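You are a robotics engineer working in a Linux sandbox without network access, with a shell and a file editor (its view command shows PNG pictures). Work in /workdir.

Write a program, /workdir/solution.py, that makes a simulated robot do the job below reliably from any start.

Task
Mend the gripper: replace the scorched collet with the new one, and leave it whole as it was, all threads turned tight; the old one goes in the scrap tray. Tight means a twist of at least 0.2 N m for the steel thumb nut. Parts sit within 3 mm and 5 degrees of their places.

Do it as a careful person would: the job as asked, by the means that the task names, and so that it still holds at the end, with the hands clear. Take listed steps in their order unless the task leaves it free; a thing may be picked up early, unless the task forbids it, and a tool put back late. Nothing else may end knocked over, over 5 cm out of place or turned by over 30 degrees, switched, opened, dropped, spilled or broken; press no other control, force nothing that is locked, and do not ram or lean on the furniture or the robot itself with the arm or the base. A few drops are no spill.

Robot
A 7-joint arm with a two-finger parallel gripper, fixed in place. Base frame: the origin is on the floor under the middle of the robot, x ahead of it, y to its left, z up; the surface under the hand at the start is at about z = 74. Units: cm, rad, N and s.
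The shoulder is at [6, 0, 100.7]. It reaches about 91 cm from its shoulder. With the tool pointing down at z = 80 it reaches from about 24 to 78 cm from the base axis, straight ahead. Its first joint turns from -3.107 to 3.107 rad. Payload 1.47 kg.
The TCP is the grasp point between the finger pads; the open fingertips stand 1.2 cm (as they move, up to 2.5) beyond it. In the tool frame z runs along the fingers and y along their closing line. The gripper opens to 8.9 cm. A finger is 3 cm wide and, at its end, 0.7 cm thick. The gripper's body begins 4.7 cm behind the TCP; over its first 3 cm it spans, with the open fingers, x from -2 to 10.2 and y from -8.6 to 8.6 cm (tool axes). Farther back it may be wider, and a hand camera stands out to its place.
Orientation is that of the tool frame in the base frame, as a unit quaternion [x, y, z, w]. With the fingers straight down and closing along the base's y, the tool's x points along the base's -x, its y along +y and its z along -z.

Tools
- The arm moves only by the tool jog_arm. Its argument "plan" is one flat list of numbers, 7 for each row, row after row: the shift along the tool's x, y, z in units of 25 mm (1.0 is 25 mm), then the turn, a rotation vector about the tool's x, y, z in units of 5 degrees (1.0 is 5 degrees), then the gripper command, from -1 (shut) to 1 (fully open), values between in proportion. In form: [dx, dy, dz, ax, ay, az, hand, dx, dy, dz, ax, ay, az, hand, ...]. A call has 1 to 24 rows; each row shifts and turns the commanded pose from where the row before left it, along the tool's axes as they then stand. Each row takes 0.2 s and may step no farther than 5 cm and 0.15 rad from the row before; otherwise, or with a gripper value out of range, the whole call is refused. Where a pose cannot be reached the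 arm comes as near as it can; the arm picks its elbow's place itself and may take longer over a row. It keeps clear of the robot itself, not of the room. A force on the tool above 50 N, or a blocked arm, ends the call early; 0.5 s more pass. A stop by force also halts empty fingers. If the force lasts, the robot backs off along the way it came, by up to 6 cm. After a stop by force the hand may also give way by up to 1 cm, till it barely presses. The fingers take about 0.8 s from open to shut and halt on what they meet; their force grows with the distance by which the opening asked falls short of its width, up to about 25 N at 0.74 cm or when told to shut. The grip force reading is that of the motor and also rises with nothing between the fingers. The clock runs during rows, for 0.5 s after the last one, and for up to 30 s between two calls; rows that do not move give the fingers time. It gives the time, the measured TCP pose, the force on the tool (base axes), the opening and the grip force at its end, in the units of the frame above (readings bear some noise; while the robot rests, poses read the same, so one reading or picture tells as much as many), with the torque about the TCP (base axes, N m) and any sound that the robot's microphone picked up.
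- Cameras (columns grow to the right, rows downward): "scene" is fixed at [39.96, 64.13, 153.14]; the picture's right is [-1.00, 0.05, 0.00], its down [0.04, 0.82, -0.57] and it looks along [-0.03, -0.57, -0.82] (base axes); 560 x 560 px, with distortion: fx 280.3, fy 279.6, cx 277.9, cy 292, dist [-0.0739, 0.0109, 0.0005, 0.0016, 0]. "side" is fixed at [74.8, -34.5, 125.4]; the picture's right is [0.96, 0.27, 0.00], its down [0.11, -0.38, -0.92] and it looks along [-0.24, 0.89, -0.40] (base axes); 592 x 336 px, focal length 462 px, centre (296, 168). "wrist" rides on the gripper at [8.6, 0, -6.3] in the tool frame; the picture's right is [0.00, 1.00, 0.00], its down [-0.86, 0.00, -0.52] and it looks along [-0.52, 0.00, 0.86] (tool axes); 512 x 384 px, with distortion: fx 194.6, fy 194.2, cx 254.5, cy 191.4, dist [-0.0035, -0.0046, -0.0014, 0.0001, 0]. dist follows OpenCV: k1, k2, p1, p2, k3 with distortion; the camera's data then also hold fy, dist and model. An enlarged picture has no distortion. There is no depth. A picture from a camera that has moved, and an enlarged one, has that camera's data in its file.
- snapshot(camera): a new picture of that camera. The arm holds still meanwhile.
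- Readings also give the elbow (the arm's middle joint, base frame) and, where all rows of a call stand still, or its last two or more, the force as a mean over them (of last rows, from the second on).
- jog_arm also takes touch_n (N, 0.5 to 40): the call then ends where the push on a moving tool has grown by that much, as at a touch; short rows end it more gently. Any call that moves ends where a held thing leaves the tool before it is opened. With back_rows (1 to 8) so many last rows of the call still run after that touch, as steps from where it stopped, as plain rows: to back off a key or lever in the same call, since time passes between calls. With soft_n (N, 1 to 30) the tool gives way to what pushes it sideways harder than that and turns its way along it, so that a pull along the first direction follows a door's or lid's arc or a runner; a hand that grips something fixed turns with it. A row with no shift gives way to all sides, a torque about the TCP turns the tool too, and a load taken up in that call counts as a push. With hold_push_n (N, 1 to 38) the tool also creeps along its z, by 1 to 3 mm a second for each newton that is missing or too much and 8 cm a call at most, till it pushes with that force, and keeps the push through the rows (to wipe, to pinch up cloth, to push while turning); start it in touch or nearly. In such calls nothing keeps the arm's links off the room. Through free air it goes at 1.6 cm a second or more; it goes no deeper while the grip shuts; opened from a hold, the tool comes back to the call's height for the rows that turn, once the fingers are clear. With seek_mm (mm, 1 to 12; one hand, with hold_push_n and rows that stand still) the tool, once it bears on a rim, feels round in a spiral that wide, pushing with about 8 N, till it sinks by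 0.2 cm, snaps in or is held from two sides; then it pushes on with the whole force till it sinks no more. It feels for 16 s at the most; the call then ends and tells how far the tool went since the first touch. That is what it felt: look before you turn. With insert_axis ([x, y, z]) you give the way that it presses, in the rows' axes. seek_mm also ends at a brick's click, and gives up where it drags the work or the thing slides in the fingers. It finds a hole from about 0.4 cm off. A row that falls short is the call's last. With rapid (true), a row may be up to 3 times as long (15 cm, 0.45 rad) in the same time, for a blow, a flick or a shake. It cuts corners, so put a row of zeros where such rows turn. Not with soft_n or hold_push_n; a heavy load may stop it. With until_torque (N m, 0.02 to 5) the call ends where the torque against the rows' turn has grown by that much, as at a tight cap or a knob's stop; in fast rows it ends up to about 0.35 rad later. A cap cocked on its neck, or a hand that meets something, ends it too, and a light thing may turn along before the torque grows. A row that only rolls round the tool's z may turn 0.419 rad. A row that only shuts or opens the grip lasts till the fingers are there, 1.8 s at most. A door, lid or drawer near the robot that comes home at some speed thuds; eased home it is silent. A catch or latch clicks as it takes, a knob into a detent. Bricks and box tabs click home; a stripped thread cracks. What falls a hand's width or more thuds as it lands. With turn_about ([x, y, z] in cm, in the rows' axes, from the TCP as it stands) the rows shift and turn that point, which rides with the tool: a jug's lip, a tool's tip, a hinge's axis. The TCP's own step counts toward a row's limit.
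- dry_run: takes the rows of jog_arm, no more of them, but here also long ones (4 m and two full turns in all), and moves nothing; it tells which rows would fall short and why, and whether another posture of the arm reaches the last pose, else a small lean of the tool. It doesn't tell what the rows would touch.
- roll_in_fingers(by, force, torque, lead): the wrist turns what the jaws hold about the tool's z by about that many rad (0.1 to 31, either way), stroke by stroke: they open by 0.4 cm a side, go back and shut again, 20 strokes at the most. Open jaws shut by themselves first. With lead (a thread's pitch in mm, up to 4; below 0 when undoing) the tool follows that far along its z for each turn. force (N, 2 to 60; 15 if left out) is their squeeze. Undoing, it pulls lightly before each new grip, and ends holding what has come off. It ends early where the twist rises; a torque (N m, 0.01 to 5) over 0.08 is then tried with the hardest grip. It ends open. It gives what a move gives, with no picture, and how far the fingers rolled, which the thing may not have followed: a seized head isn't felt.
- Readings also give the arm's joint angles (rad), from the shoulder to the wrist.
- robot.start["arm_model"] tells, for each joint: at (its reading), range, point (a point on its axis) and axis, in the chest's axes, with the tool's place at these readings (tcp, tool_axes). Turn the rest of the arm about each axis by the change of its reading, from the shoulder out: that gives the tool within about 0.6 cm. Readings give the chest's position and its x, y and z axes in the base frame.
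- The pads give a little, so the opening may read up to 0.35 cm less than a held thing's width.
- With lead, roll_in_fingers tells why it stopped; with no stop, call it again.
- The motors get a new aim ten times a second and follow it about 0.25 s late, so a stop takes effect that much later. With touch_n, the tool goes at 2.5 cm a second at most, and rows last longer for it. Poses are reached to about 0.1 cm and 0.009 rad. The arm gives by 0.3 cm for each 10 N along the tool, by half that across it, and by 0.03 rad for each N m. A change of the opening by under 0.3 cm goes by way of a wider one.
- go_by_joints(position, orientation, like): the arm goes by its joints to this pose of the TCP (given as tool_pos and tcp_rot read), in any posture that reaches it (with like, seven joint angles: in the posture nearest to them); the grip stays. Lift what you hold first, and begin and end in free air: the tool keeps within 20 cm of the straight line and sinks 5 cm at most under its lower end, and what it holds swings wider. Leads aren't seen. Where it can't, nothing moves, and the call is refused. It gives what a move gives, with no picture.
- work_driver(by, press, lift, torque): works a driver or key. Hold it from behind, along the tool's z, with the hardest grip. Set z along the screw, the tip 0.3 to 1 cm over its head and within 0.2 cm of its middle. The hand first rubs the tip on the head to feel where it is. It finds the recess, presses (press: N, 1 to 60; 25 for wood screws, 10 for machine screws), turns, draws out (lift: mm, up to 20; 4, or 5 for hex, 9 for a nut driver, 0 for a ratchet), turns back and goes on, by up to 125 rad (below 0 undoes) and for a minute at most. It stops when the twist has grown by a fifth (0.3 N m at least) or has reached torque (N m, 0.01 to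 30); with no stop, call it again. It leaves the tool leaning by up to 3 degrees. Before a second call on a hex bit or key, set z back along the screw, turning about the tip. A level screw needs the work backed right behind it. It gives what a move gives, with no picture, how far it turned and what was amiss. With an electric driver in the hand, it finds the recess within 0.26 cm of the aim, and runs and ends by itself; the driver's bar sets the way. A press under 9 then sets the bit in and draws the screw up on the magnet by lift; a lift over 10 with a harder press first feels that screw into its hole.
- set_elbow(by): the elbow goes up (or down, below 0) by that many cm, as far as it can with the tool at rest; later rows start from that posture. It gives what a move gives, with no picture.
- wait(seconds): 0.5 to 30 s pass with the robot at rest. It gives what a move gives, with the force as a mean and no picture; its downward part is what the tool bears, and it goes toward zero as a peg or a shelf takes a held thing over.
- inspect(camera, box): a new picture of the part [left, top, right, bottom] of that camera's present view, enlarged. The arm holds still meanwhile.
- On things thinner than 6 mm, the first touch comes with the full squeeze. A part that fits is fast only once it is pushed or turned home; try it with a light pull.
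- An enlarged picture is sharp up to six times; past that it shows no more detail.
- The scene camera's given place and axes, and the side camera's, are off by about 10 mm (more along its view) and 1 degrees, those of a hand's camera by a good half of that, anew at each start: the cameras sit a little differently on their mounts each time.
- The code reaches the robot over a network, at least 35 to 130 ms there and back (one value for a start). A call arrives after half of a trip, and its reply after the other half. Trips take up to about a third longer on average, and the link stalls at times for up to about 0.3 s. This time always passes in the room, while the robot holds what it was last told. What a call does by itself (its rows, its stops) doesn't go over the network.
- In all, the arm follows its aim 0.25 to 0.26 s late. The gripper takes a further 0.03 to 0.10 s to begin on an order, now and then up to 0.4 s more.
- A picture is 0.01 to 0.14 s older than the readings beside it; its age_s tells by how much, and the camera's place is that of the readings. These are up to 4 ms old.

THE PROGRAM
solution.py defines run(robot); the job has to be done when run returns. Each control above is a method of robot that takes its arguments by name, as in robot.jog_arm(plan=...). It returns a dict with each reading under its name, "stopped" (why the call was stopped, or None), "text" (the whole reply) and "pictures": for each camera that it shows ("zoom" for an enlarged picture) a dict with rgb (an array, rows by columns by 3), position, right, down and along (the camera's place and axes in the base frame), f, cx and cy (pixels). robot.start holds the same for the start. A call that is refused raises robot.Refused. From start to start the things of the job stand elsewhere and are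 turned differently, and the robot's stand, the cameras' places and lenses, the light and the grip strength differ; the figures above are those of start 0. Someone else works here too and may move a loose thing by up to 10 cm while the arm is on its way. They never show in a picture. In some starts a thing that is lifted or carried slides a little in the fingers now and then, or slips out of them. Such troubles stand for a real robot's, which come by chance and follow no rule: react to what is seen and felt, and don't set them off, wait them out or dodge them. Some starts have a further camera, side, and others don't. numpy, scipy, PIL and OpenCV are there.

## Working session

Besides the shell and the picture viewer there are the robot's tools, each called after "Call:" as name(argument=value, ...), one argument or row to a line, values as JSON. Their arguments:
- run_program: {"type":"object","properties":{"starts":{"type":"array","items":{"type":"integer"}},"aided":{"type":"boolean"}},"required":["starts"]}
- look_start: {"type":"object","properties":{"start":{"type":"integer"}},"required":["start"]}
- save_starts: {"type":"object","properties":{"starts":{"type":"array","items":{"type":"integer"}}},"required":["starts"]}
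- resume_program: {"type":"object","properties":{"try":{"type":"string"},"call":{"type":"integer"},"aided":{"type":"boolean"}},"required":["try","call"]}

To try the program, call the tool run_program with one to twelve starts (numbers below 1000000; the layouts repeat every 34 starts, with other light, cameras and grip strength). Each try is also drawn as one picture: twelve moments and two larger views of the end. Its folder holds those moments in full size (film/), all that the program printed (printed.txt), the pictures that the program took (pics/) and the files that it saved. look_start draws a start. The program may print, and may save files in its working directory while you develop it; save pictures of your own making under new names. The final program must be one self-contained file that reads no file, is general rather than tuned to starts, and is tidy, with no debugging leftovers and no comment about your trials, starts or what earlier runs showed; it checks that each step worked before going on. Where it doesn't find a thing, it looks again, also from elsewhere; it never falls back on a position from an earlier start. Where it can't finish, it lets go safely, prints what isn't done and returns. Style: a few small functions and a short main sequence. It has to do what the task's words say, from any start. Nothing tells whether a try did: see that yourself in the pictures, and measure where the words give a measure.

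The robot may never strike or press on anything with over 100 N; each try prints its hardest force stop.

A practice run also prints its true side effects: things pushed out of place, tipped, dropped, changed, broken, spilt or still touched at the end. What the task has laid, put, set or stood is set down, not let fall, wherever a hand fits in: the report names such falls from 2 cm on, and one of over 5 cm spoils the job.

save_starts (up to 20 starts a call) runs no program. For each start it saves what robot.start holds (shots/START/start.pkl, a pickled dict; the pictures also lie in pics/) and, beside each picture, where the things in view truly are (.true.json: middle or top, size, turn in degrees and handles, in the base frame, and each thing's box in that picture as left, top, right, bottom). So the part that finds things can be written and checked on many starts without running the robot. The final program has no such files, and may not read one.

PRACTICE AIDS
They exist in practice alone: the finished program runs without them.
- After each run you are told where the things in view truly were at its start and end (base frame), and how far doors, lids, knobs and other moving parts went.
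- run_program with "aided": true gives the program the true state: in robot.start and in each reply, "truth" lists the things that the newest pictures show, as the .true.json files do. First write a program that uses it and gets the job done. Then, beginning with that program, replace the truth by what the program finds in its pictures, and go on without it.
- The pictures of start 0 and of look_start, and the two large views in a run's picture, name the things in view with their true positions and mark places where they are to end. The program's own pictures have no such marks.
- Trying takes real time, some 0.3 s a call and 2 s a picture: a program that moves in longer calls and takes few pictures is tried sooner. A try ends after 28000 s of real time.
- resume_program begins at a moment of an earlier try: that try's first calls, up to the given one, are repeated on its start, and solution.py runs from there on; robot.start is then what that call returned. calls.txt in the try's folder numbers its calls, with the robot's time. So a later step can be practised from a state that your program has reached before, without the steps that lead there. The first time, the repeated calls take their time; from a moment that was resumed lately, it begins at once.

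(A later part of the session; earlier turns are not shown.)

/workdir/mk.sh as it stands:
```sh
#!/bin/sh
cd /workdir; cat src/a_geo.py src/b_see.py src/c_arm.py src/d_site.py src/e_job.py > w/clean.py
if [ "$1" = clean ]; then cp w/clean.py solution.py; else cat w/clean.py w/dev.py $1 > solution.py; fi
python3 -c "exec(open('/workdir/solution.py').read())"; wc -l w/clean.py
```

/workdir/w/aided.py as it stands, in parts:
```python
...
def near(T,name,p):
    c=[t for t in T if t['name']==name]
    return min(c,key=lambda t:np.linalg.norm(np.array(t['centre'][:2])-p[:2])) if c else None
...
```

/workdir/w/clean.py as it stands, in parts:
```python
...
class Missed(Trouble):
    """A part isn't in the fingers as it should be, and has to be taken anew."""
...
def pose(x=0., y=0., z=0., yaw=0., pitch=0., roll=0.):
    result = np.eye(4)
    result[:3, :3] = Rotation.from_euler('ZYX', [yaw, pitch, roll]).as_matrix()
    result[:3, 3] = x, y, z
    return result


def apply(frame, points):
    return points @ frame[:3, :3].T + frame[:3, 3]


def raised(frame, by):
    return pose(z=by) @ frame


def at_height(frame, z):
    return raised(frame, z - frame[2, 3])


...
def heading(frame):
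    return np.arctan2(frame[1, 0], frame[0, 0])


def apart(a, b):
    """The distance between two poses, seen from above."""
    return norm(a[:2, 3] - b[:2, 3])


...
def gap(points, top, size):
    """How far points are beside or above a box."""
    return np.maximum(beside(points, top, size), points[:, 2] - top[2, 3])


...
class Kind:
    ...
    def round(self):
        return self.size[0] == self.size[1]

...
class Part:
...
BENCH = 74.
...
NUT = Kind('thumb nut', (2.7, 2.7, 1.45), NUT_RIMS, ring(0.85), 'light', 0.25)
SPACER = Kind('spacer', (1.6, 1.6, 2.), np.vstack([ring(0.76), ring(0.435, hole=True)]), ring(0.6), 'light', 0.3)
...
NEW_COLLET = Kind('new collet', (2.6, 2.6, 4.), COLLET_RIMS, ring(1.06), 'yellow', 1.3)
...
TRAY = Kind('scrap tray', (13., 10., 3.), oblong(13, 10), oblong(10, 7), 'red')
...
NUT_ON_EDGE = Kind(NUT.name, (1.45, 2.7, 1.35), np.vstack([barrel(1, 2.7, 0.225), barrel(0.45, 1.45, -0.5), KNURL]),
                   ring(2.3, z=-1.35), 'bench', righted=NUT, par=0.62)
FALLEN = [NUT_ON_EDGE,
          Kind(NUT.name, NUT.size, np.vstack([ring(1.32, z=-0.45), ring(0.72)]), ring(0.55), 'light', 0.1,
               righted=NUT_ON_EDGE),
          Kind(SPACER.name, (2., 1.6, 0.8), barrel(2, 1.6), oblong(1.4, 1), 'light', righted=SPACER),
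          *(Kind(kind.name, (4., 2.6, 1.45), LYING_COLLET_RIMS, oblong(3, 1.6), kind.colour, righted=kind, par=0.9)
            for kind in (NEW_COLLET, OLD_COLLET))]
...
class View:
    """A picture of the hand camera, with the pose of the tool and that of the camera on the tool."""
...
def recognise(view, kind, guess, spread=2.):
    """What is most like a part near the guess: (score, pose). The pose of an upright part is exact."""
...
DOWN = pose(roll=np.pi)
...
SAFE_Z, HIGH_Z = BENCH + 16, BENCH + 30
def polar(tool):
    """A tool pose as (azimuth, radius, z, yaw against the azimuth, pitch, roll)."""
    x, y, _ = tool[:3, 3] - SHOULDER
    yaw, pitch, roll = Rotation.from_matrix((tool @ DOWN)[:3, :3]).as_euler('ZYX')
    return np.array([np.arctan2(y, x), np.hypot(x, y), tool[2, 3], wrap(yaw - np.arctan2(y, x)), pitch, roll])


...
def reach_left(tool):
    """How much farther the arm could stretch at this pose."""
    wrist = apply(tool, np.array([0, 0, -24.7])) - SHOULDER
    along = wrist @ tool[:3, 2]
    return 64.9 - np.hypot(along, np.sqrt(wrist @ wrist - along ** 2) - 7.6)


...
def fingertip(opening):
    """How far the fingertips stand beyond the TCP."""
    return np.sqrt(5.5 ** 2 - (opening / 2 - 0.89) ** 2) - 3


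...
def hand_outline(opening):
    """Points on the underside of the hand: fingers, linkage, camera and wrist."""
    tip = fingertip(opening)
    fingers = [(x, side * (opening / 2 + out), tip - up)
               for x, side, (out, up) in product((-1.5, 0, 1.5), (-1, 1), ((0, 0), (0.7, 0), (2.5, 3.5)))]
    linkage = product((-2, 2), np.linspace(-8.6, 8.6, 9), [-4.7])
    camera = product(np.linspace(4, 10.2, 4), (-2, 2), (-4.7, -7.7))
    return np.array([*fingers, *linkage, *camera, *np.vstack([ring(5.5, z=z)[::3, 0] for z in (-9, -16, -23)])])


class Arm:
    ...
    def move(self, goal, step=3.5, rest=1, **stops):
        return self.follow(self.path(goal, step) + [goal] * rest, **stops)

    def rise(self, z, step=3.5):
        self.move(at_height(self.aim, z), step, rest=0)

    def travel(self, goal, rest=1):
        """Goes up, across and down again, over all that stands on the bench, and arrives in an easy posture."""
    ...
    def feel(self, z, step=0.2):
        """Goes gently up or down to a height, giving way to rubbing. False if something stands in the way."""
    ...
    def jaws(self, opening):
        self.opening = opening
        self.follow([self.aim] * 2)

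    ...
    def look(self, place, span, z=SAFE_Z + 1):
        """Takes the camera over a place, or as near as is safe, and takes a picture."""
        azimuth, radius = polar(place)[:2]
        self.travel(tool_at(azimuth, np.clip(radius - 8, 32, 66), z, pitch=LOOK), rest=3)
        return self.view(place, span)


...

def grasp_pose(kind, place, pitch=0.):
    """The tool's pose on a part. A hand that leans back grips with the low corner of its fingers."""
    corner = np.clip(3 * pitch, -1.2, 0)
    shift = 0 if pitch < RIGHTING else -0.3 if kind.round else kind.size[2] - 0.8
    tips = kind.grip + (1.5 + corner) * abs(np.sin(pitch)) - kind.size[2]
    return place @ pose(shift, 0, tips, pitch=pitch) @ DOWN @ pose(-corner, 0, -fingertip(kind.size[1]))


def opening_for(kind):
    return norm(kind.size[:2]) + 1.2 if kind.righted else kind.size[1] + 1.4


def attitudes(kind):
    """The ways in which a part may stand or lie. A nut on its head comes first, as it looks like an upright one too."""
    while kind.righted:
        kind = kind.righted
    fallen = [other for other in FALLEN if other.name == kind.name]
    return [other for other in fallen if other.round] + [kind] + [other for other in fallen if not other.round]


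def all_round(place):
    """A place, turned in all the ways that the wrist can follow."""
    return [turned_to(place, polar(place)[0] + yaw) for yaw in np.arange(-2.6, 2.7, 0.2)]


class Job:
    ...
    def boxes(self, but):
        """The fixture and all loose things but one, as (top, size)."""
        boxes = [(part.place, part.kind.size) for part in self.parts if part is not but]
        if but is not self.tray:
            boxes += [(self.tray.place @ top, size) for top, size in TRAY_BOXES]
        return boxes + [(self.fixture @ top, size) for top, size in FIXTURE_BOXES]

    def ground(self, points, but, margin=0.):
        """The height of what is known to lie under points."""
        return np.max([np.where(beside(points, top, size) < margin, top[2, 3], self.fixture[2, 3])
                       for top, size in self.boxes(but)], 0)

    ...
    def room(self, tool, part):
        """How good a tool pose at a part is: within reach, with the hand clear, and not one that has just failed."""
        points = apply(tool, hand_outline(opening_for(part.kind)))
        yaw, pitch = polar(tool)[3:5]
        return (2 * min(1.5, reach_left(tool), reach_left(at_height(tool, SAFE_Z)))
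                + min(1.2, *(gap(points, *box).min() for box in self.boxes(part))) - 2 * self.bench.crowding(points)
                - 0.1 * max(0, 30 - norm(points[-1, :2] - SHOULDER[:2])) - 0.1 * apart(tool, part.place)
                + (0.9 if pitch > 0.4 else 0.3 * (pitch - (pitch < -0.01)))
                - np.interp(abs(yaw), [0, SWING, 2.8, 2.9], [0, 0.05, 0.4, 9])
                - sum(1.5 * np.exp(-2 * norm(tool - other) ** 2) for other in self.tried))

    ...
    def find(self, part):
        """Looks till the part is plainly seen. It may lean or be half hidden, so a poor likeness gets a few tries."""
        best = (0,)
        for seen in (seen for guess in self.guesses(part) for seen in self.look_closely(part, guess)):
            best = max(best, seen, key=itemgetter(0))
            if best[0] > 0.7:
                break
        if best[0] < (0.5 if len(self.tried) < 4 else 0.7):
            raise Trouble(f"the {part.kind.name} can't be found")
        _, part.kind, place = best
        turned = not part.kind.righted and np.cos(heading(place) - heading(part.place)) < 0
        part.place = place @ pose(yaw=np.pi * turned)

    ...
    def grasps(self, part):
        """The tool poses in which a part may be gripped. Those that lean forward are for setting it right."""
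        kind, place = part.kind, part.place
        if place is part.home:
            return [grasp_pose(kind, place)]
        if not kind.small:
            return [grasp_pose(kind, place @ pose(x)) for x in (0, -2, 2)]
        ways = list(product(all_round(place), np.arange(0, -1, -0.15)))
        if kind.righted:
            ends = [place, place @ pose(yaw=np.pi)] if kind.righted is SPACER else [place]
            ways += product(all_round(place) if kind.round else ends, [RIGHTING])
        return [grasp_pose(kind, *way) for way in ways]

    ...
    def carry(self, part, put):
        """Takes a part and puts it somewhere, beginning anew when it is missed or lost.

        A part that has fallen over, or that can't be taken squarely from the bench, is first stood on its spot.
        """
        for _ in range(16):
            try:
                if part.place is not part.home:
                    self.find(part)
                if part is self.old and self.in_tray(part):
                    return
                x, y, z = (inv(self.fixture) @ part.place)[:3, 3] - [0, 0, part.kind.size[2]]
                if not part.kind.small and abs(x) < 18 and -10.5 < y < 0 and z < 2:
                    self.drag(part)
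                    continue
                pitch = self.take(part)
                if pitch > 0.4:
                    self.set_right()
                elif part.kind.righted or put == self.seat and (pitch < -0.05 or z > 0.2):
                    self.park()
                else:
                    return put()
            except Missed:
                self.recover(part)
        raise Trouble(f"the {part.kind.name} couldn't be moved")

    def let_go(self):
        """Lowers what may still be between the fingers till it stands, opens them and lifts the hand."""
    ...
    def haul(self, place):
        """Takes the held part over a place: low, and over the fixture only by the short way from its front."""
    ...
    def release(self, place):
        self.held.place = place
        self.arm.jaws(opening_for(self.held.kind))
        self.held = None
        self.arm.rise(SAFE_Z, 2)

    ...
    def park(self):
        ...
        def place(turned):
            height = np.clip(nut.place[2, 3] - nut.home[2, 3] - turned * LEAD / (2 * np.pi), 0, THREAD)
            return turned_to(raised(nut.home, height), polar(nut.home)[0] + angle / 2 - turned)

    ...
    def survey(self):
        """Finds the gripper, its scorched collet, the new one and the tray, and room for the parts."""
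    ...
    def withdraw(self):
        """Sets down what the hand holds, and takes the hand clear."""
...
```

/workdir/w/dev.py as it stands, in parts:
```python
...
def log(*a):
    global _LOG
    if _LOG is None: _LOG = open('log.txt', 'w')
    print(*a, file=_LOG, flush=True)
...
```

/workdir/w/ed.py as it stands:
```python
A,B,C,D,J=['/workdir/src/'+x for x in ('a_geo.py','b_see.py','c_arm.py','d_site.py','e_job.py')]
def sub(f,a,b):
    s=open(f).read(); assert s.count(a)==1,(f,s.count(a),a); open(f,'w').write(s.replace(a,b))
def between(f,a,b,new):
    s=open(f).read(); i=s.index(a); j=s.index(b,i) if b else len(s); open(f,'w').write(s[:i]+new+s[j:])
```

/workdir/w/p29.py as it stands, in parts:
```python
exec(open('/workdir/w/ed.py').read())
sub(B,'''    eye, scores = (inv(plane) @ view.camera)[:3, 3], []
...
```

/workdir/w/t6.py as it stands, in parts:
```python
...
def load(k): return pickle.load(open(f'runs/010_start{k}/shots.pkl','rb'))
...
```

View /workdir/w/m1.png

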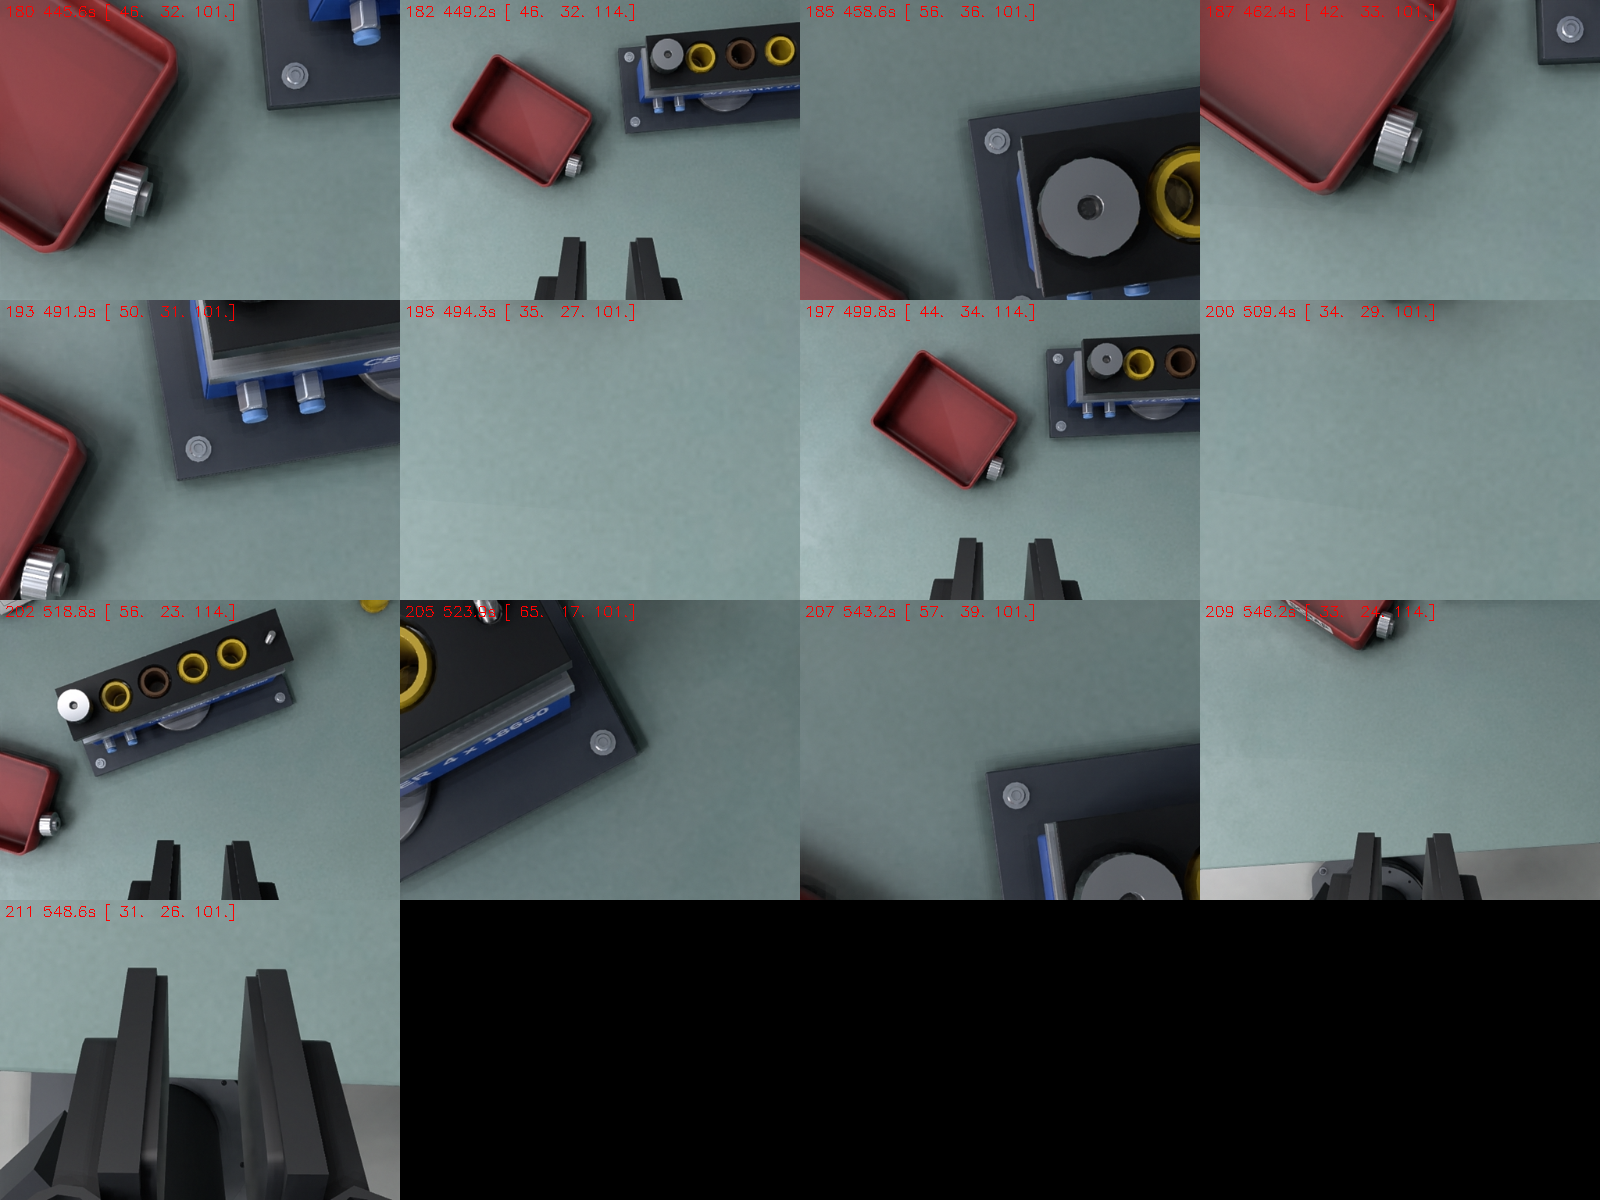

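View /workdir/w/m.png

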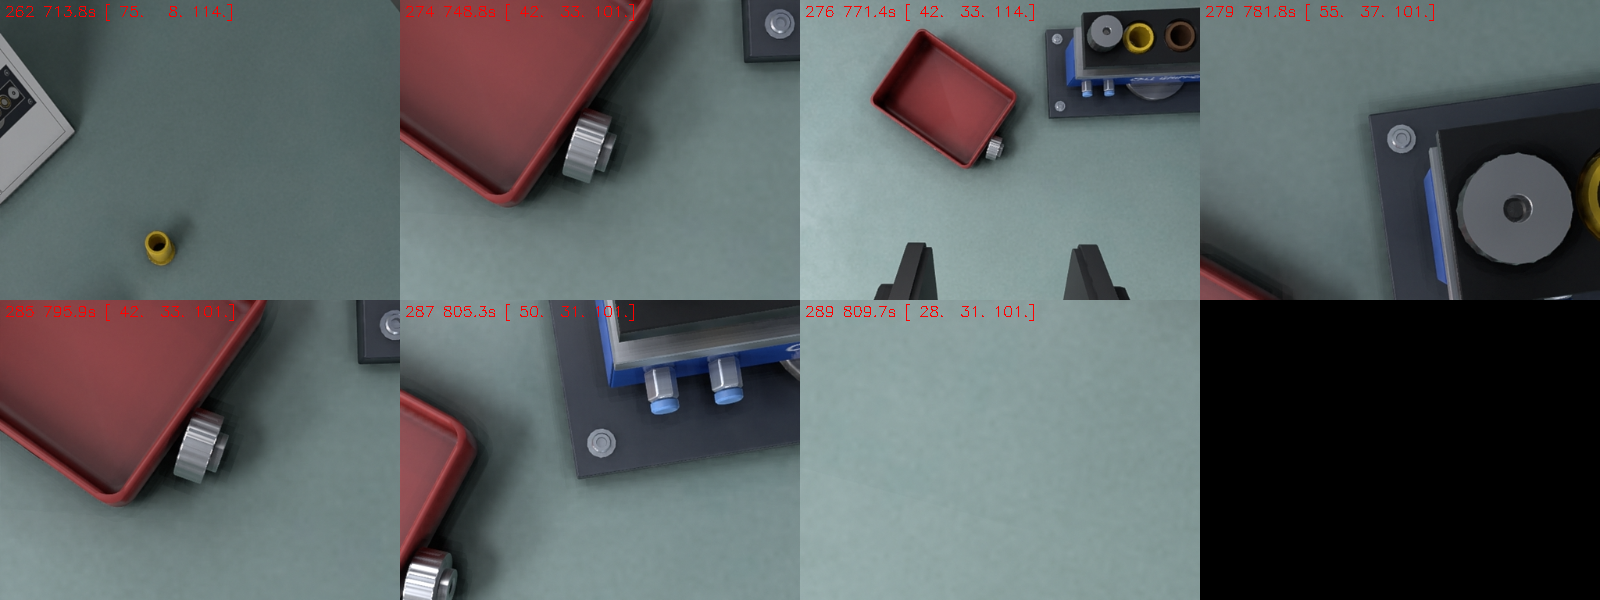

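```bash
cd /workdir && cp -r src src_033 && cp solution.py w/clean_033.py; cat w/x3.py; cat w/h.py; awk '$1>230 && $1<262' runs/033_start422/calls.txt | tr '\n' ';'; ./mk.sh
```

```text
# ---- injected drops
import random
_I = dict(job=None, left=None, near=False, last=None, rnd=None)
_take0 = Job.take
def _take3(self, part):
    _I['job'] = self
    if _I['rnd'] is None: _I['rnd'] = random.Random(int(abs(self.arm.mount).sum() * 1e6) + SEED)
    rnd = _I['rnd']; u = rnd.random()
    _I['left'] = None
    if _I['last'] is not part and u < P:
        _I['near'] = u < P * NEAR
        _I['left'] = rnd.uniform(3, 16 if part.place is part.home else 22) if _I['near'] else rnd.uniform(2, 45)
    return _take0(self, part)
Job.take = _take3
_follow0 = Arm.follow
def _follow3(self, path, **stops):
    job = _I['job']
    if job and job.held and self.opening == 0 and _I['left'] is not None and 'until_torque' not in stops:
        for k, (a, b) in enumerate(zip([self.aim] + path, path)):
            if not _I['near'] or beside(b[:3, 3], job.fixture, STRIPPER.size) < 8.5:
                d = norm((a - b)[:3, 3])
                if d > 0.18: _I['left'] -= d
            if _I['left'] < 0:
                _I['left'] = None; _I['last'] = job.held
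                path = [within_reach(t) for t in path[:k + 1]]
                if len(path) > 12:
                    if not _follow0(self, path[:-12], **stops): return False
                    path = path[-12:]
                steps = [inv(a) @ b for a, b in zip([self.aim] + path, path)]
                rows = [[*s[:3, 3] / 2.5, *Rotation.from_matrix(s[:3, :3]).as_rotvec(degrees=True) / 5, -1] for s in steps]
                wide = 2 * (job.held.kind.size[1] + 1) / OPEN - 1
                for r in rows[-2:]: r[6] = wide
                rows += [[0] * 6 + [wide]] * 3 + [[0] * 6 + [-1]] * 5
                log('INJECT', _p(job.held), 'local', (inv(job.fixture) @ path[-1] @ job.grip)[:3, 3])
                self.note(self.robot.jog_arm(plan=np.ravel(rows).round(5).tolist()))
                log('INJECT failed, width', self.width)
                return True
    return _follow0(self, path, **stops)
Arm.follow = _follow3
Job.tighten_nuts = lambda self: None
Job.tighten_nuts.__name__ = 'tighten_nuts'
SEED, P, NEAR = 1, 0.45, 0.7
import pickle,glob,time,sys,re
exec(open('/workdir/w/clean.py').read())
np.set_printoptions(suppress=True,precision=2,linewidth=170)
def shots(run):
    S=pickle.load(open(f'/workdir/runs/{run}/shots.pkl','rb'))
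    for s in S: s['pic']['rgb']=cv2.imdecode(s['pic']['png'],1)
    return S
def V(s): return View(s['pic'],s['tool'],s['mount'])
def fixture_of(run):
    l=[l for l in open(f'/workdir/runs/{run}/log.txt') if l.startswith(' calibrate')][-1].split('->')[1]
    n=[float(x) for x in re.findall(r'-?\d+\.?\d*',l)[:4]]
    return pose(*n[:2],n[2]-(9.8 if n[2]>80 else 0),np.radians(n[3]))
def sheet(ims,cols,out='/workdir/w/m.png'):
    ims=list(ims)
    while len(ims)%cols: ims.append(ims[0]*0)
    cv2.imwrite(out,np.vstack([np.hstack(ims[i:i+cols]) for i in range(0,len(ims),cols)]))
def tile(s,txt,sc=1):
    im=cv2.resize(np.ascontiguousarray(s['pic']['rgb'][...,::-1]),(int(512*sc),int(384*sc)),interpolation=cv2.INTER_AREA); cv2.putText(im,txt,(3,14),0,0.45,(0,255,255),1); return im
def overlay(s,kind,place,txt='',sc=1):
    v=V(s); im=np.ascontiguousarray(s['pic']['rgb'][...,::-1])
    for p in v.pixels(apply(inv(v.camera)@place,kind.rims[:,0])): cv2.circle(im,(int(p[0]*16),int(p[1]*16)),14,(0,0,255),-1,cv2.LINE_AA,4)
    im=cv2.resize(im,(int(512*sc),int(384*sc)),interpolation=cv2.INTER_AREA); cv2.putText(im,txt,(3,14),0,0.45,(0,255,255),1); return im
231 617.0 s jog_arm;232 620.8 s jog_arm;233 620.8 s inspect;234 623.3 s jog_arm;235 623.4 s inspect;236 646.2 s jog_arm;237 646.3 s inspect;238 648.8 s jog_arm;239 649.5 s jog_arm;240 651.3 s jog_arm;241 652.8 s go_by_joints;242 655.0 s jog_arm;243 655.1 s inspect;244 657.4 s jog_arm;245 657.5 s inspect;246 660.6 s jog_arm;247 660.6 s inspect;248 663.7 s jog_arm;249 663.8 s inspect;250 666.7 s jog_arm;251 666.8 s inspect;252 689.6 s jog_arm;253 689.7 s inspect;254 692.4 s jog_arm;255 692.5 s inspect;256 701.4 s jog_arm;257 701.5 s inspect;258 704.6 s jog_arm;259 704.7 s inspect;260 713.7 s jog_arm;261 713.8 s inspect;1072 w/clean.py
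```

Call:
run_program(
  starts=[422],
  aided=true,
)

```text
start 422: the program ran to its end; ended at 1464 s after 728 calls; force stops 0; side effects: none; picture: runs/034_start422/film.png
truly, at the start (base frame, cm): collet middle [60.2, 32.5, 81.8], turned -45.0 degrees; new collet middle [84.3, 13.2, 76.0], turned 47.0 degrees; collet middle [65.3, 27.4, 81.8], turned -45.0 degrees; collet middle [67.8, 24.8, 81.8], turned -45.0 degrees; silver keeper plate middle [64.0, 28.6, 80.6], turned -45.0 degrees; black stripper plate middle [64.0, 28.6, 83.4], turned -45.0 degrees; white spacer middle [70.2, 22.4, 82.0], turned -45.0 degrees; steel thumb nut middle [57.8, 34.9, 84.5], turned -45.0 degrees; steel thumb nut middle [70.2, 22.4, 84.5], turned -45.0 degrees; scorched collet middle [62.7, 29.9, 81.8], turned -45.0 degrees; scrap top [45.3, 42.8, 74.4], turned -82.0 degrees; scrap tray middle [45.3, 42.8, 75.5], turned -82.0 degrees
truly, at the end (base frame, cm): collet middle [60.2, 32.5, 81.8], turned -45.0 degrees; new collet middle [62.8, 29.9, 81.8], turned -6.0 degrees; collet middle [65.3, 27.4, 81.8], turned -45.0 degrees; collet middle [67.8, 24.8, 81.8], turned -45.0 degrees; silver keeper plate middle [64.0, 28.6, 80.6], turned -45.0 degrees; black stripper plate middle [64.0, 28.7, 83.4], turned -45.0 degrees; white spacer middle [70.3, 22.4, 82.0], turned -46.0 degrees; steel thumb nut middle [57.8, 34.9, 84.5], turned -46.0 degrees; steel thumb nut middle [70.2, 22.4, 84.5], turned -36.0 degrees; scorched collet middle [45.3, 42.8, 76.4], turned 47.0 degrees; scrap top [45.3, 42.8, 74.4], turned -82.0 degrees; scrap tray middle [45.3, 42.8, 75.5], turned -82.0 degrees
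```

```bash
cd /workdir && cat > w/g1.py <<'E'
exec(open('/workdir/w/h.py').read())
import json
class B:
    def crowding(s,p): return 0
def mkjob():
    j=Job.__new__(Job); j.fixture=pose(64,28.6,74,np.radians(-45)); j.bench=B(); j.tried=[]
    j.tray=Part(TRAY,pose(45.3,42.8,77,np.radians(-82))); j.parts=[]
    return j
def view(n,r='033_start422'):
    f='/workdir/runs/%s/pics/%03d_zoom'%(r,n); p=json.load(open(f+'.json')); p['rgb']=cv2.imread(f+'.png')[...,::-1]
    c=np.eye(4); c[:3]=np.transpose([p[k] for k in ('right','down','along','position')]); return View(p,c,np.eye(4))
def clear(j,t,part): return min(gap(apply(t,hand_outline(opening_for(part.kind))),*b).min() for b in j.boxes(part))
if __name__=='__main__':
    j=mkjob()
    for n in (187,274,285):
        print([ (k.size,round(s,2),p[:3,3],round(np.degrees(heading(p)))) for k in attitudes(NUT) for s,p in [recognise(view(n),k,pose(45.2,35.3,74+k.size[2]))]])
    part=Part(NUT_ON_EDGE,j.tray.place@pose(6.5+0.73,-1,1.35-3,np.pi)); j.parts=[part]
    for k in range(5):
        t0=time.time(); g=max(j.grasps(part),key=lambda t:j.room(t,part))
        print((inv(part.place)@g)[:3,3],polar(g)[3:5],round(j.room(g,part),2),'clear',round(clear(j,g,part),2),round(time.time()-t0,1)); j.tried.append(g)
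E
python3 w/g1.py
```

```text
[((2.7, 2.7, 1.45), np.float64(0.56), array([45.3 , 35.8 , 75.45]), 0), ((2.7, 2.7, 1.45), np.float64(0.42), array([45.28, 35.56, 75.45]), 0), ((1.45, 2.7, 1.35), np.float64(0.6), array([45.4 , 35.6 , 75.35]), 110)]
[((2.7, 2.7, 1.45), np.float64(0.54), array([45.3 , 35.8 , 75.45]), 0), ((2.7, 2.7, 1.45), np.float64(0.45), array([45.32, 35.58, 75.45]), 0), ((1.45, 2.7, 1.35), np.float64(0.61), array([45.4 , 35.5 , 75.35]), 110)]
[((2.7, 2.7, 1.45), np.float64(0.56), array([45.2 , 35.8 , 75.45]), 0), ((2.7, 2.7, 1.45), np.float64(0.44), array([45.26, 35.53, 75.45]), 0), ((1.45, 2.7, 1.35), np.float64(0.6), array([45.4 , 35.5 , 75.35]), 110)]
[1.63 0.   1.69] [0.95 0.45] 3.58 clear -0.14 0.1
[0.   0.   1.28] [-0.2  0. ] 2.87 clear -0.13 0.1
[0.07 0.   1.48] [ 1.   -0.15] 2.85 clear 0.24 0.1
[0.   0.   1.28] [-1.6  0. ] 2.84 clear -0.13 0.1
[0.   0.   1.28] [2.4 0. ] 2.82 clear -0.13 0.2
```

```bash
cd /workdir && python3 - <<'E'
exec(open('/workdir/w/ed.py').read())
sub(C,'''    fingers = [(x, side * (opening / 2 + out), tip - up)
               for x, side, (out, up) in product((-1.5, 0, 1.5), (-1, 1), ((0, 0), (0.7, 0), (2.5, 3.5)))]
''','''    fingers = [(x, side * (opening / 2 + outer * (0.7 + up / 2)), tip - up)
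               for x, side, outer, up in product(np.linspace(-1.5, 1.5, 5), (-1, 1), (0, 1), (0, 1.2, 2.4, 3.6))]
''')
sub(J,'''def grasp_pose(kind, place, pitch=0.):
    """The tool's pose on a part. A hand that leans back grips with the low corner of its fingers."""
    corner = np.clip(3 * pitch, -1.2, 0)
''','''def grasp_pose(kind, place, pitch=0., aside=0.):
    """The tool's pose on a part. A hand that leans back or stands aside grips with a corner of its fingers."""
    corner = aside or np.clip(3 * pitch, -1.2, 0)
''')
sub(J,"np.arange(-2.6, 2.7, 0.2)","np.arange(-2.6, 2.65, 0.1)")
sub(J,'''        yaw, pitch = polar(tool)[3:5]
        return (2 * min(1.5, reach_left(tool), reach_left(at_height(tool, SAFE_Z)))
                + min(1.2, *(gap(points, *box).min() for box in self.boxes(part))) - 2 * self.bench.crowding(points)
''','''        clear = min(gap(points, *box).min() for box in self.boxes(part))
        yaw, pitch = polar(tool)[3:5]
        return (2 * min(1.5, reach_left(tool), reach_left(at_height(tool, SAFE_Z)))
                + np.interp(clear, [-5, 0, 0.3, 1.2], [-8, -3, 0.3, 1.2]) - 2 * self.bench.crowding(points)
''')
sub(J,'''        ways = list(product(all_round(place), np.arange(0, -1, -0.15)))
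''','''        ways = [*product(all_round(place), np.arange(0, -1, -0.15)), *product(all_round(place), [-0.02], (-1.1, 1.1))]
''')
sub(J,"put == self.seat and (pitch < -0.05 or z > 0.2)","put == self.seat and (pitch < -0.01 or z > 0.2)")
sub(J,"len(self.tried) < 4","len(self.tried) < 6")
E
./mk.sh; awk 'length>120' w/clean.py; python3 w/g1.py | tail -5
cat > w/g2.py <<'E'
exec(open('/workdir/w/g1.py').read().split("if __name__")[0])
j=mkjob()
S=FALLEN[2]; LC=FALLEN[3]
cases=[(NUT,1.35,0),(FALLEN[1],1.35,0),(NUT_ON_EDGE,.73,np.pi),(NUT_ON_EDGE,.73,0),(NUT_ON_EDGE,1.35,np.pi/2),(SPACER,.8,0),(S,1,0),(S,.8,np.pi/2),(NEW_COLLET,1.65,0),(LC,2,0),(LC,2,np.pi),(LC,1.5,np.pi/2)]
for name,fr,size in (('tray',at_height(j.tray.place,74),(13,10)),('base',j.fixture,(23,10.4))):
  for kind,d,yaw in cases:
    out=[]
    for k in range(4):
        w=fr@pose(yaw=k*np.pi/2)@pose(size[k%2]/2+d,0.5,kind.size[2],yaw)
        part=Part(kind,w); j.parts=[part]
        g=max(j.grasps(part),key=lambda t:j.room(t,part))
        out.append('p%5.2f off%4.1f clr%5.2f rch%5.1f'%(polar(g)[4],apart(g,w),clear(j,g,part),reach_left(g)))
    print(name,kind.name[:9].ljust(9),kind.size,round(yaw,1),'\t',' | '.join(out))
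E
python3 w/g2.py
```

```text
1073 w/clean.py
[-1.15 -0.03  1.31] [ 1.02 -0.02] 2.47 clear 0.26 0.3
[-1.05  0.04  1.31] [-2.18 -0.02] 1.1 clear 0.14 0.3
[-1.15 -0.03  1.31] [ 1.02 -0.02] 0.97 clear 0.26 0.3
[1.63 0.   1.69] [0.95 0.45] 0.58 clear -0.14 0.3
[0.   0.   1.28] [-0.1  0. ] -0.13 clear -0.13 0.3
tray thumb nut (2.7, 2.7, 1.45) 0 	 p-0.02 off 1.1 clr 0.95 rch 19.5 | p-0.02 off 1.1 clr 0.78 rch  8.6 | p-0.02 off 1.1 clr 0.83 rch  9.1 | p-0.02 off 1.1 clr 0.83 rch 20.6
tray thumb nut (2.7, 2.7, 1.45) 0 	 p-0.02 off 1.1 clr 0.85 rch 19.5 | p-0.02 off 1.1 clr 0.92 rch  7.7 | p-0.02 off 1.1 clr 0.81 rch  9.1 | p-0.02 off 1.1 clr 0.81 rch 20.6
tray thumb nut (1.45, 2.7, 1.35) 3.1 	 p-0.02 off 1.1 clr 0.31 rch 19.1 | p-0.02 off 1.1 clr 0.32 rch  8.2 | p-0.02 off 1.1 clr 0.23 rch  9.5 | p-0.02 off 1.1 clr 0.25 rch 19.4
tray thumb nut (1.45, 2.7, 1.35) 0 	 p-0.02 off 1.1 clr 0.31 rch 19.1 | p-0.02 off 1.1 clr 0.32 rch  8.2 | p-0.02 off 1.1 clr 0.23 rch  9.5 | p-0.02 off 1.1 clr 0.25 rch 19.4
tray thumb nut (1.45, 2.7, 1.35) 1.6 	 p-0.02 off 1.1 clr 0.95 rch 19.5 | p-0.02 off 1.1 clr 0.92 rch  7.7 | p-0.02 off 1.1 clr 0.82 rch  9.1 | p-0.02 off 1.1 clr 0.83 rch 20.6
tray spacer    (1.6, 1.6, 2.0) 0 	 p-0.02 off 1.1 clr 0.38 rch 19.2 | p-0.02 off 1.1 clr 0.39 rch  8.2 | p-0.02 off 1.0 clr 0.31 rch  9.5 | p-0.02 off 1.0 clr 0.32 rch 19.5
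tray spacer    (2.0, 1.6, 0.8) 0 	 p-0.02 off 1.1 clr 0.59 rch 19.3 | p-0.02 off 1.1 clr 0.58 rch  8.0 | p-0.02 off 1.0 clr 0.49 rch  9.3 | p-0.02 off 1.0 clr 0.51 rch 19.6
tray spacer    (2.0, 1.6, 0.8) 1.6 	 p-0.02 off 1.1 clr 0.38 rch 19.2 | p-0.02 off 1.1 clr 0.39 rch  8.2 | p-0.02 off 1.0 clr 0.30 rch  9.5 | p-0.02 off 1.0 clr 0.32 rch 19.5
tray new colle (2.6, 2.6, 4.0) 0 	 p-0.02 off 1.1 clr 1.24 rch 19.6 | p-0.02 off 1.1 clr 1.09 rch  8.3 | p-0.02 off 1.1 clr 1.11 rch  8.8 | p-0.02 off 1.1 clr 1.15 rch 20.8
tray new colle (4.0, 2.6, 1.45) 0 	 p 0.45 off 1.7 clr 0.90 rch 24.3 | p-0.02 off 1.1 clr 1.38 rch  8.1 | p-0.02 off 1.1 clr 1.38 rch  8.6 | p 0.45 off 1.7 clr 1.47 rch 27.7
tray new colle (4.0, 2.6, 1.45) 3.1 	 p-0.02 off 1.1 clr 0.88 rch 20.0 | p-0.02 off 1.1 clr 1.38 rch  8.1 | p-0.02 off 1.1 clr 1.38 rch  8.6 | p-0.02 off 1.1 clr 1.32 rch 21.2
tray new colle (4.0, 2.6, 1.45) 1.6 	 p-0.02 off 1.1 clr 0.81 rch 19.0 | p-0.02 off 1.1 clr 1.06 rch  7.6 | p-0.02 off 1.1 clr 0.94 rch  9.0 | p-0.02 off 1.1 clr 0.96 rch 20.7
base thumb nut (2.7, 2.7, 1.45) 0 	 p-0.30 off 0.1 clr 0.24 rch  6.3 | p-0.15 off 0.1 clr 0.27 rch  5.1 | p-0.15 off 0.1 clr 0.29 rch 10.7 | p-0.90 off 1.2 clr 0.61 rch 28.0
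base thumb nut (2.7, 2.7, 1.45) 0 	 p-0.30 off 0.1 clr 0.19 rch  4.4 | p-0.15 off 0.1 clr 0.25 rch  5.1 | p 0.45 off 0.8 clr 0.28 rch 12.8 | p 0.45 off 0.8 clr 0.28 rch 22.0
base thumb nut (1.45, 2.7, 1.35) 3.1 	 p-0.02 off 1.1 clr 0.27 rch  2.2 | p-0.45 off 0.0 clr 0.14 rch 11.7 | p-0.02 off 1.1 clr 0.29 rch 11.2 | p-0.90 off 1.2 clr 0.40 rch 27.4
base thumb nut (1.45, 2.7, 1.35) 0 	 p-0.02 off 1.1 clr 0.27 rch  2.2 | p-0.45 off 0.0 clr 0.14 rch 11.7 | p 0.45 off 1.6 clr 0.27 rch 11.6 | p 0.45 off 1.6 clr 0.57 rch 23.7
base thumb nut (1.45, 2.7, 1.35) 1.6 	 p-0.15 off 0.1 clr 0.21 rch  3.7 | p-0.15 off 0.1 clr 0.27 rch  5.1 | p-0.15 off 0.1 clr 0.29 rch 10.7 | p-0.90 off 1.2 clr 0.62 rch 27.9
base spacer    (1.6, 1.6, 2.0) 0 	 p-0.30 off 0.1 clr 0.17 rch  5.4 | p-0.45 off 0.0 clr 0.31 rch 11.6 | p-0.02 off 1.1 clr 0.33 rch 11.4 | p-0.90 off 1.2 clr 0.48 rch 27.5
base spacer    (2.0, 1.6, 0.8) 0 	 p-0.30 off 0.1 clr 0.15 rch  5.9 | p-0.30 off 0.1 clr 0.29 rch  8.6 | p 0.45 off 1.1 clr 0.36 rch 11.6 | p 0.45 off 1.1 clr 0.36 rch 23.5
base spacer    (2.0, 1.6, 0.8) 1.6 	 p-0.02 off 1.0 clr 0.34 rch  2.2 | p-0.30 off 0.1 clr 0.18 rch  8.7 | p-0.90 off 1.2 clr 0.35 rch 10.6 | p-0.90 off 1.2 clr 0.38 rch 27.8
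base new colle (2.6, 2.6, 4.0) 0 	 p-0.30 off 0.1 clr 0.88 rch  5.0 | p-0.30 off 0.1 clr 1.02 rch  8.0 | p 0.00 off 0.0 clr 0.40 rch 11.3 | p-0.60 off 0.4 clr 1.23 rch 25.6
base new colle (4.0, 2.6, 1.45) 0 	 p-0.15 off 0.1 clr 0.73 rch  3.4 | p-0.15 off 0.1 clr 0.73 rch  4.5 | p-0.00 off 0.0 clr 0.31 rch 11.3 | p 0.45 off 1.7 clr 1.47 rch 25.0
base new colle (4.0, 2.6, 1.45) 3.1 	 p-0.15 off 0.1 clr 0.73 rch  3.4 | p-0.15 off 0.1 clr 0.73 rch  4.5 | p-0.00 off 0.0 clr 0.31 rch 11.3 | p-0.90 off 1.2 clr 1.16 rch 28.9
base new colle (4.0, 2.6, 1.45) 1.6 	 p-0.15 off 0.1 clr 0.29 rch  3.7 | p-0.15 off 0.1 clr 0.37 rch  5.0 | p-0.15 off 0.1 clr 0.39 rch 10.7 | p-0.90 off 1.2 clr 0.96 rch 28.1
```

```bash
cd /workdir && cat > w/x6.py <<'E'

# ---- parts pushed against walls
import random
SEED, CYCLES = 1, 9
def _true(job, part, near):
    job.arm.look(near, 14)
    c = [t for t in _T['truth'] if part.kind.name in t['name'] and 'centre' in t and t['centre'][2] < 80]
    c = [t for t in c if all(norm(np.array(t['centre'][:2]) - p.place[:2, 3]) > 0.5 for p in job.parts if p is not part)]
    return min(c, key=lambda t: norm(np.array(t['centre'][:2]) - near[:2, 3])) if c else None
def _cycle(job, part, rnd):
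    arm = job.arm
    for _ in range(500):
        name, fr, size = rnd.choice([('tray', at_height(job.tray.place, job.fixture[2, 3]), (13, 10))] * 2 + [('base', job.fixture, (23, 10.4))])
        k = rnd.randrange(4)
        wall = fr @ pose(yaw=k * np.pi / 2) @ pose(size[k % 2] / 2, rnd.uniform(-1, 1) * (size[1 - k % 2] / 2 - 1))
        pts = apply(wall, np.array([[x, y, 0] for x in (3.5, 6, 9.5) for y in (-1.5, 1.5)]))
        if (job.ground(pts, part, 1.5) < job.fixture[2, 3] + 0.1).all() and all(34 < polar(wall @ pose(x))[1] < 65 for x in (0, 9)) and not job.bench.crowding(pts[4:]): break
    else: return
    tilt = rnd.choice([0, -1.1, -1.1, -1.1])
    def drop():
        spot = wall @ pose(4, 0, part.kind.size[2])
        ways = [p @ pose(pitch=tilt) for p in all_round(spot) if abs(polar(p)[3]) < 1.3]
        part.place = spot
        ways = sorted(ways, key=lambda p: -job.room(raised(p, 1.2) @ inv(job.grip), part))[:8]
        job.haul(raised(rnd.choice(ways), 1.2))
        arm.feel(BENCH - 2, 0.3)
        if tilt: arm.rise(arm.z + 0.5)
        job.release(spot)
    job.carry(part, drop)
    t = _true(job, part, part.place)
    if t:
        x, y, _ = apply(inv(wall), np.array(t['centre']))
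        if 0 < x < 6 and abs(y) < 3:
            thin = 1.45 if 'nut' in part.kind.name and 40 < t['tilt'] < 140 else 3.0 if 'collet' in part.kind.name else 2.7 if 'nut' in part.kind.name else 1.6
            def tool(x):
                p = wall @ pose(x + 1.5, y, 0.35 + fingertip(0.9))
                return min([p @ DOWN, p @ pose(yaw=np.pi) @ DOWN], key=lambda q: -job.room(q, part))
            a, b = tool(x + 2.6), tool(thin - 0.15); a[:3, :3] = b[:3, :3]
            arm.jaws(0.9); arm.travel(raised(a, 3)); arm.feel(a[2, 3], 0.3); arm.move(b, 0.2, touch_n=5); arm.move(pose(*0.5 * wall[:3, 0]) @ arm.aim); arm.rise(SAFE_Z); arm.jaws(4)
            part.place = wall @ pose(1.3, y, part.kind.size[2]); job.find(job.tray)
            t = _true(job, part, part.place)
    n = len(_SHOTS) - 1; t0 = _T['t']; _W['takes'] = []
    desc = '%s at %s%d shot %d %s' % (part.kind.name, name, k, n, t and (apply(inv(wall), np.array(t['centre'])).round(1).tolist(), t['tilt'], round(t['yaw'] - np.degrees(heading(wall))) % 360))
    log('WALLCASE', desc)
    def put():
        if polar(arm.tool)[4] < -0.01: job.park(); raise Missed('again')
        job.park()
    try: job.carry(part, put); res = 'ok'
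    except Trouble as e: res = 'FAILED %s' % e; job.let_go()
    log('WALL', desc, res, 'in %.0f s' % (_T['t'] - t0), _W['takes'])
    return res
_W = dict(takes=[])
_take6 = Job.take
def _take7(self, part):
    try: r = _take6(self, part)
    except Missed as e: _W['takes'].append('%.2f %s' % (polar(self.tried[-1])[4], str(e)[-12:])); raise
    _W['takes'].append(round(float(r), 2)); return r
Job.take = _take7
def _main(robot):
    job = Job(robot); job.survey()
    rnd = random.Random(int(abs(job.arm.mount).sum() * 1e6) + SEED)
    for part in job.stack[::-1][:4]: job.carry(part, job.park)
    pool = [job.stack[-1], job.stack[-2], job.stack[2], job.stack[2], job.new]
    for _ in range(CYCLES):
        if not pool or _T['t'] > 3200: break
        part = rnd.choice(pool)
        try: res = _cycle(job, part, rnd)
        except Trouble as e: log('WALL harness trouble', e); res = 'x'; job.let_go()
        if res not in (None, 'ok'): pool = [p for p in pool if p is not part]
    job.withdraw()
_run = _main
E
./mk.sh w/x6.py
```

```text
1073 w/clean.py
```

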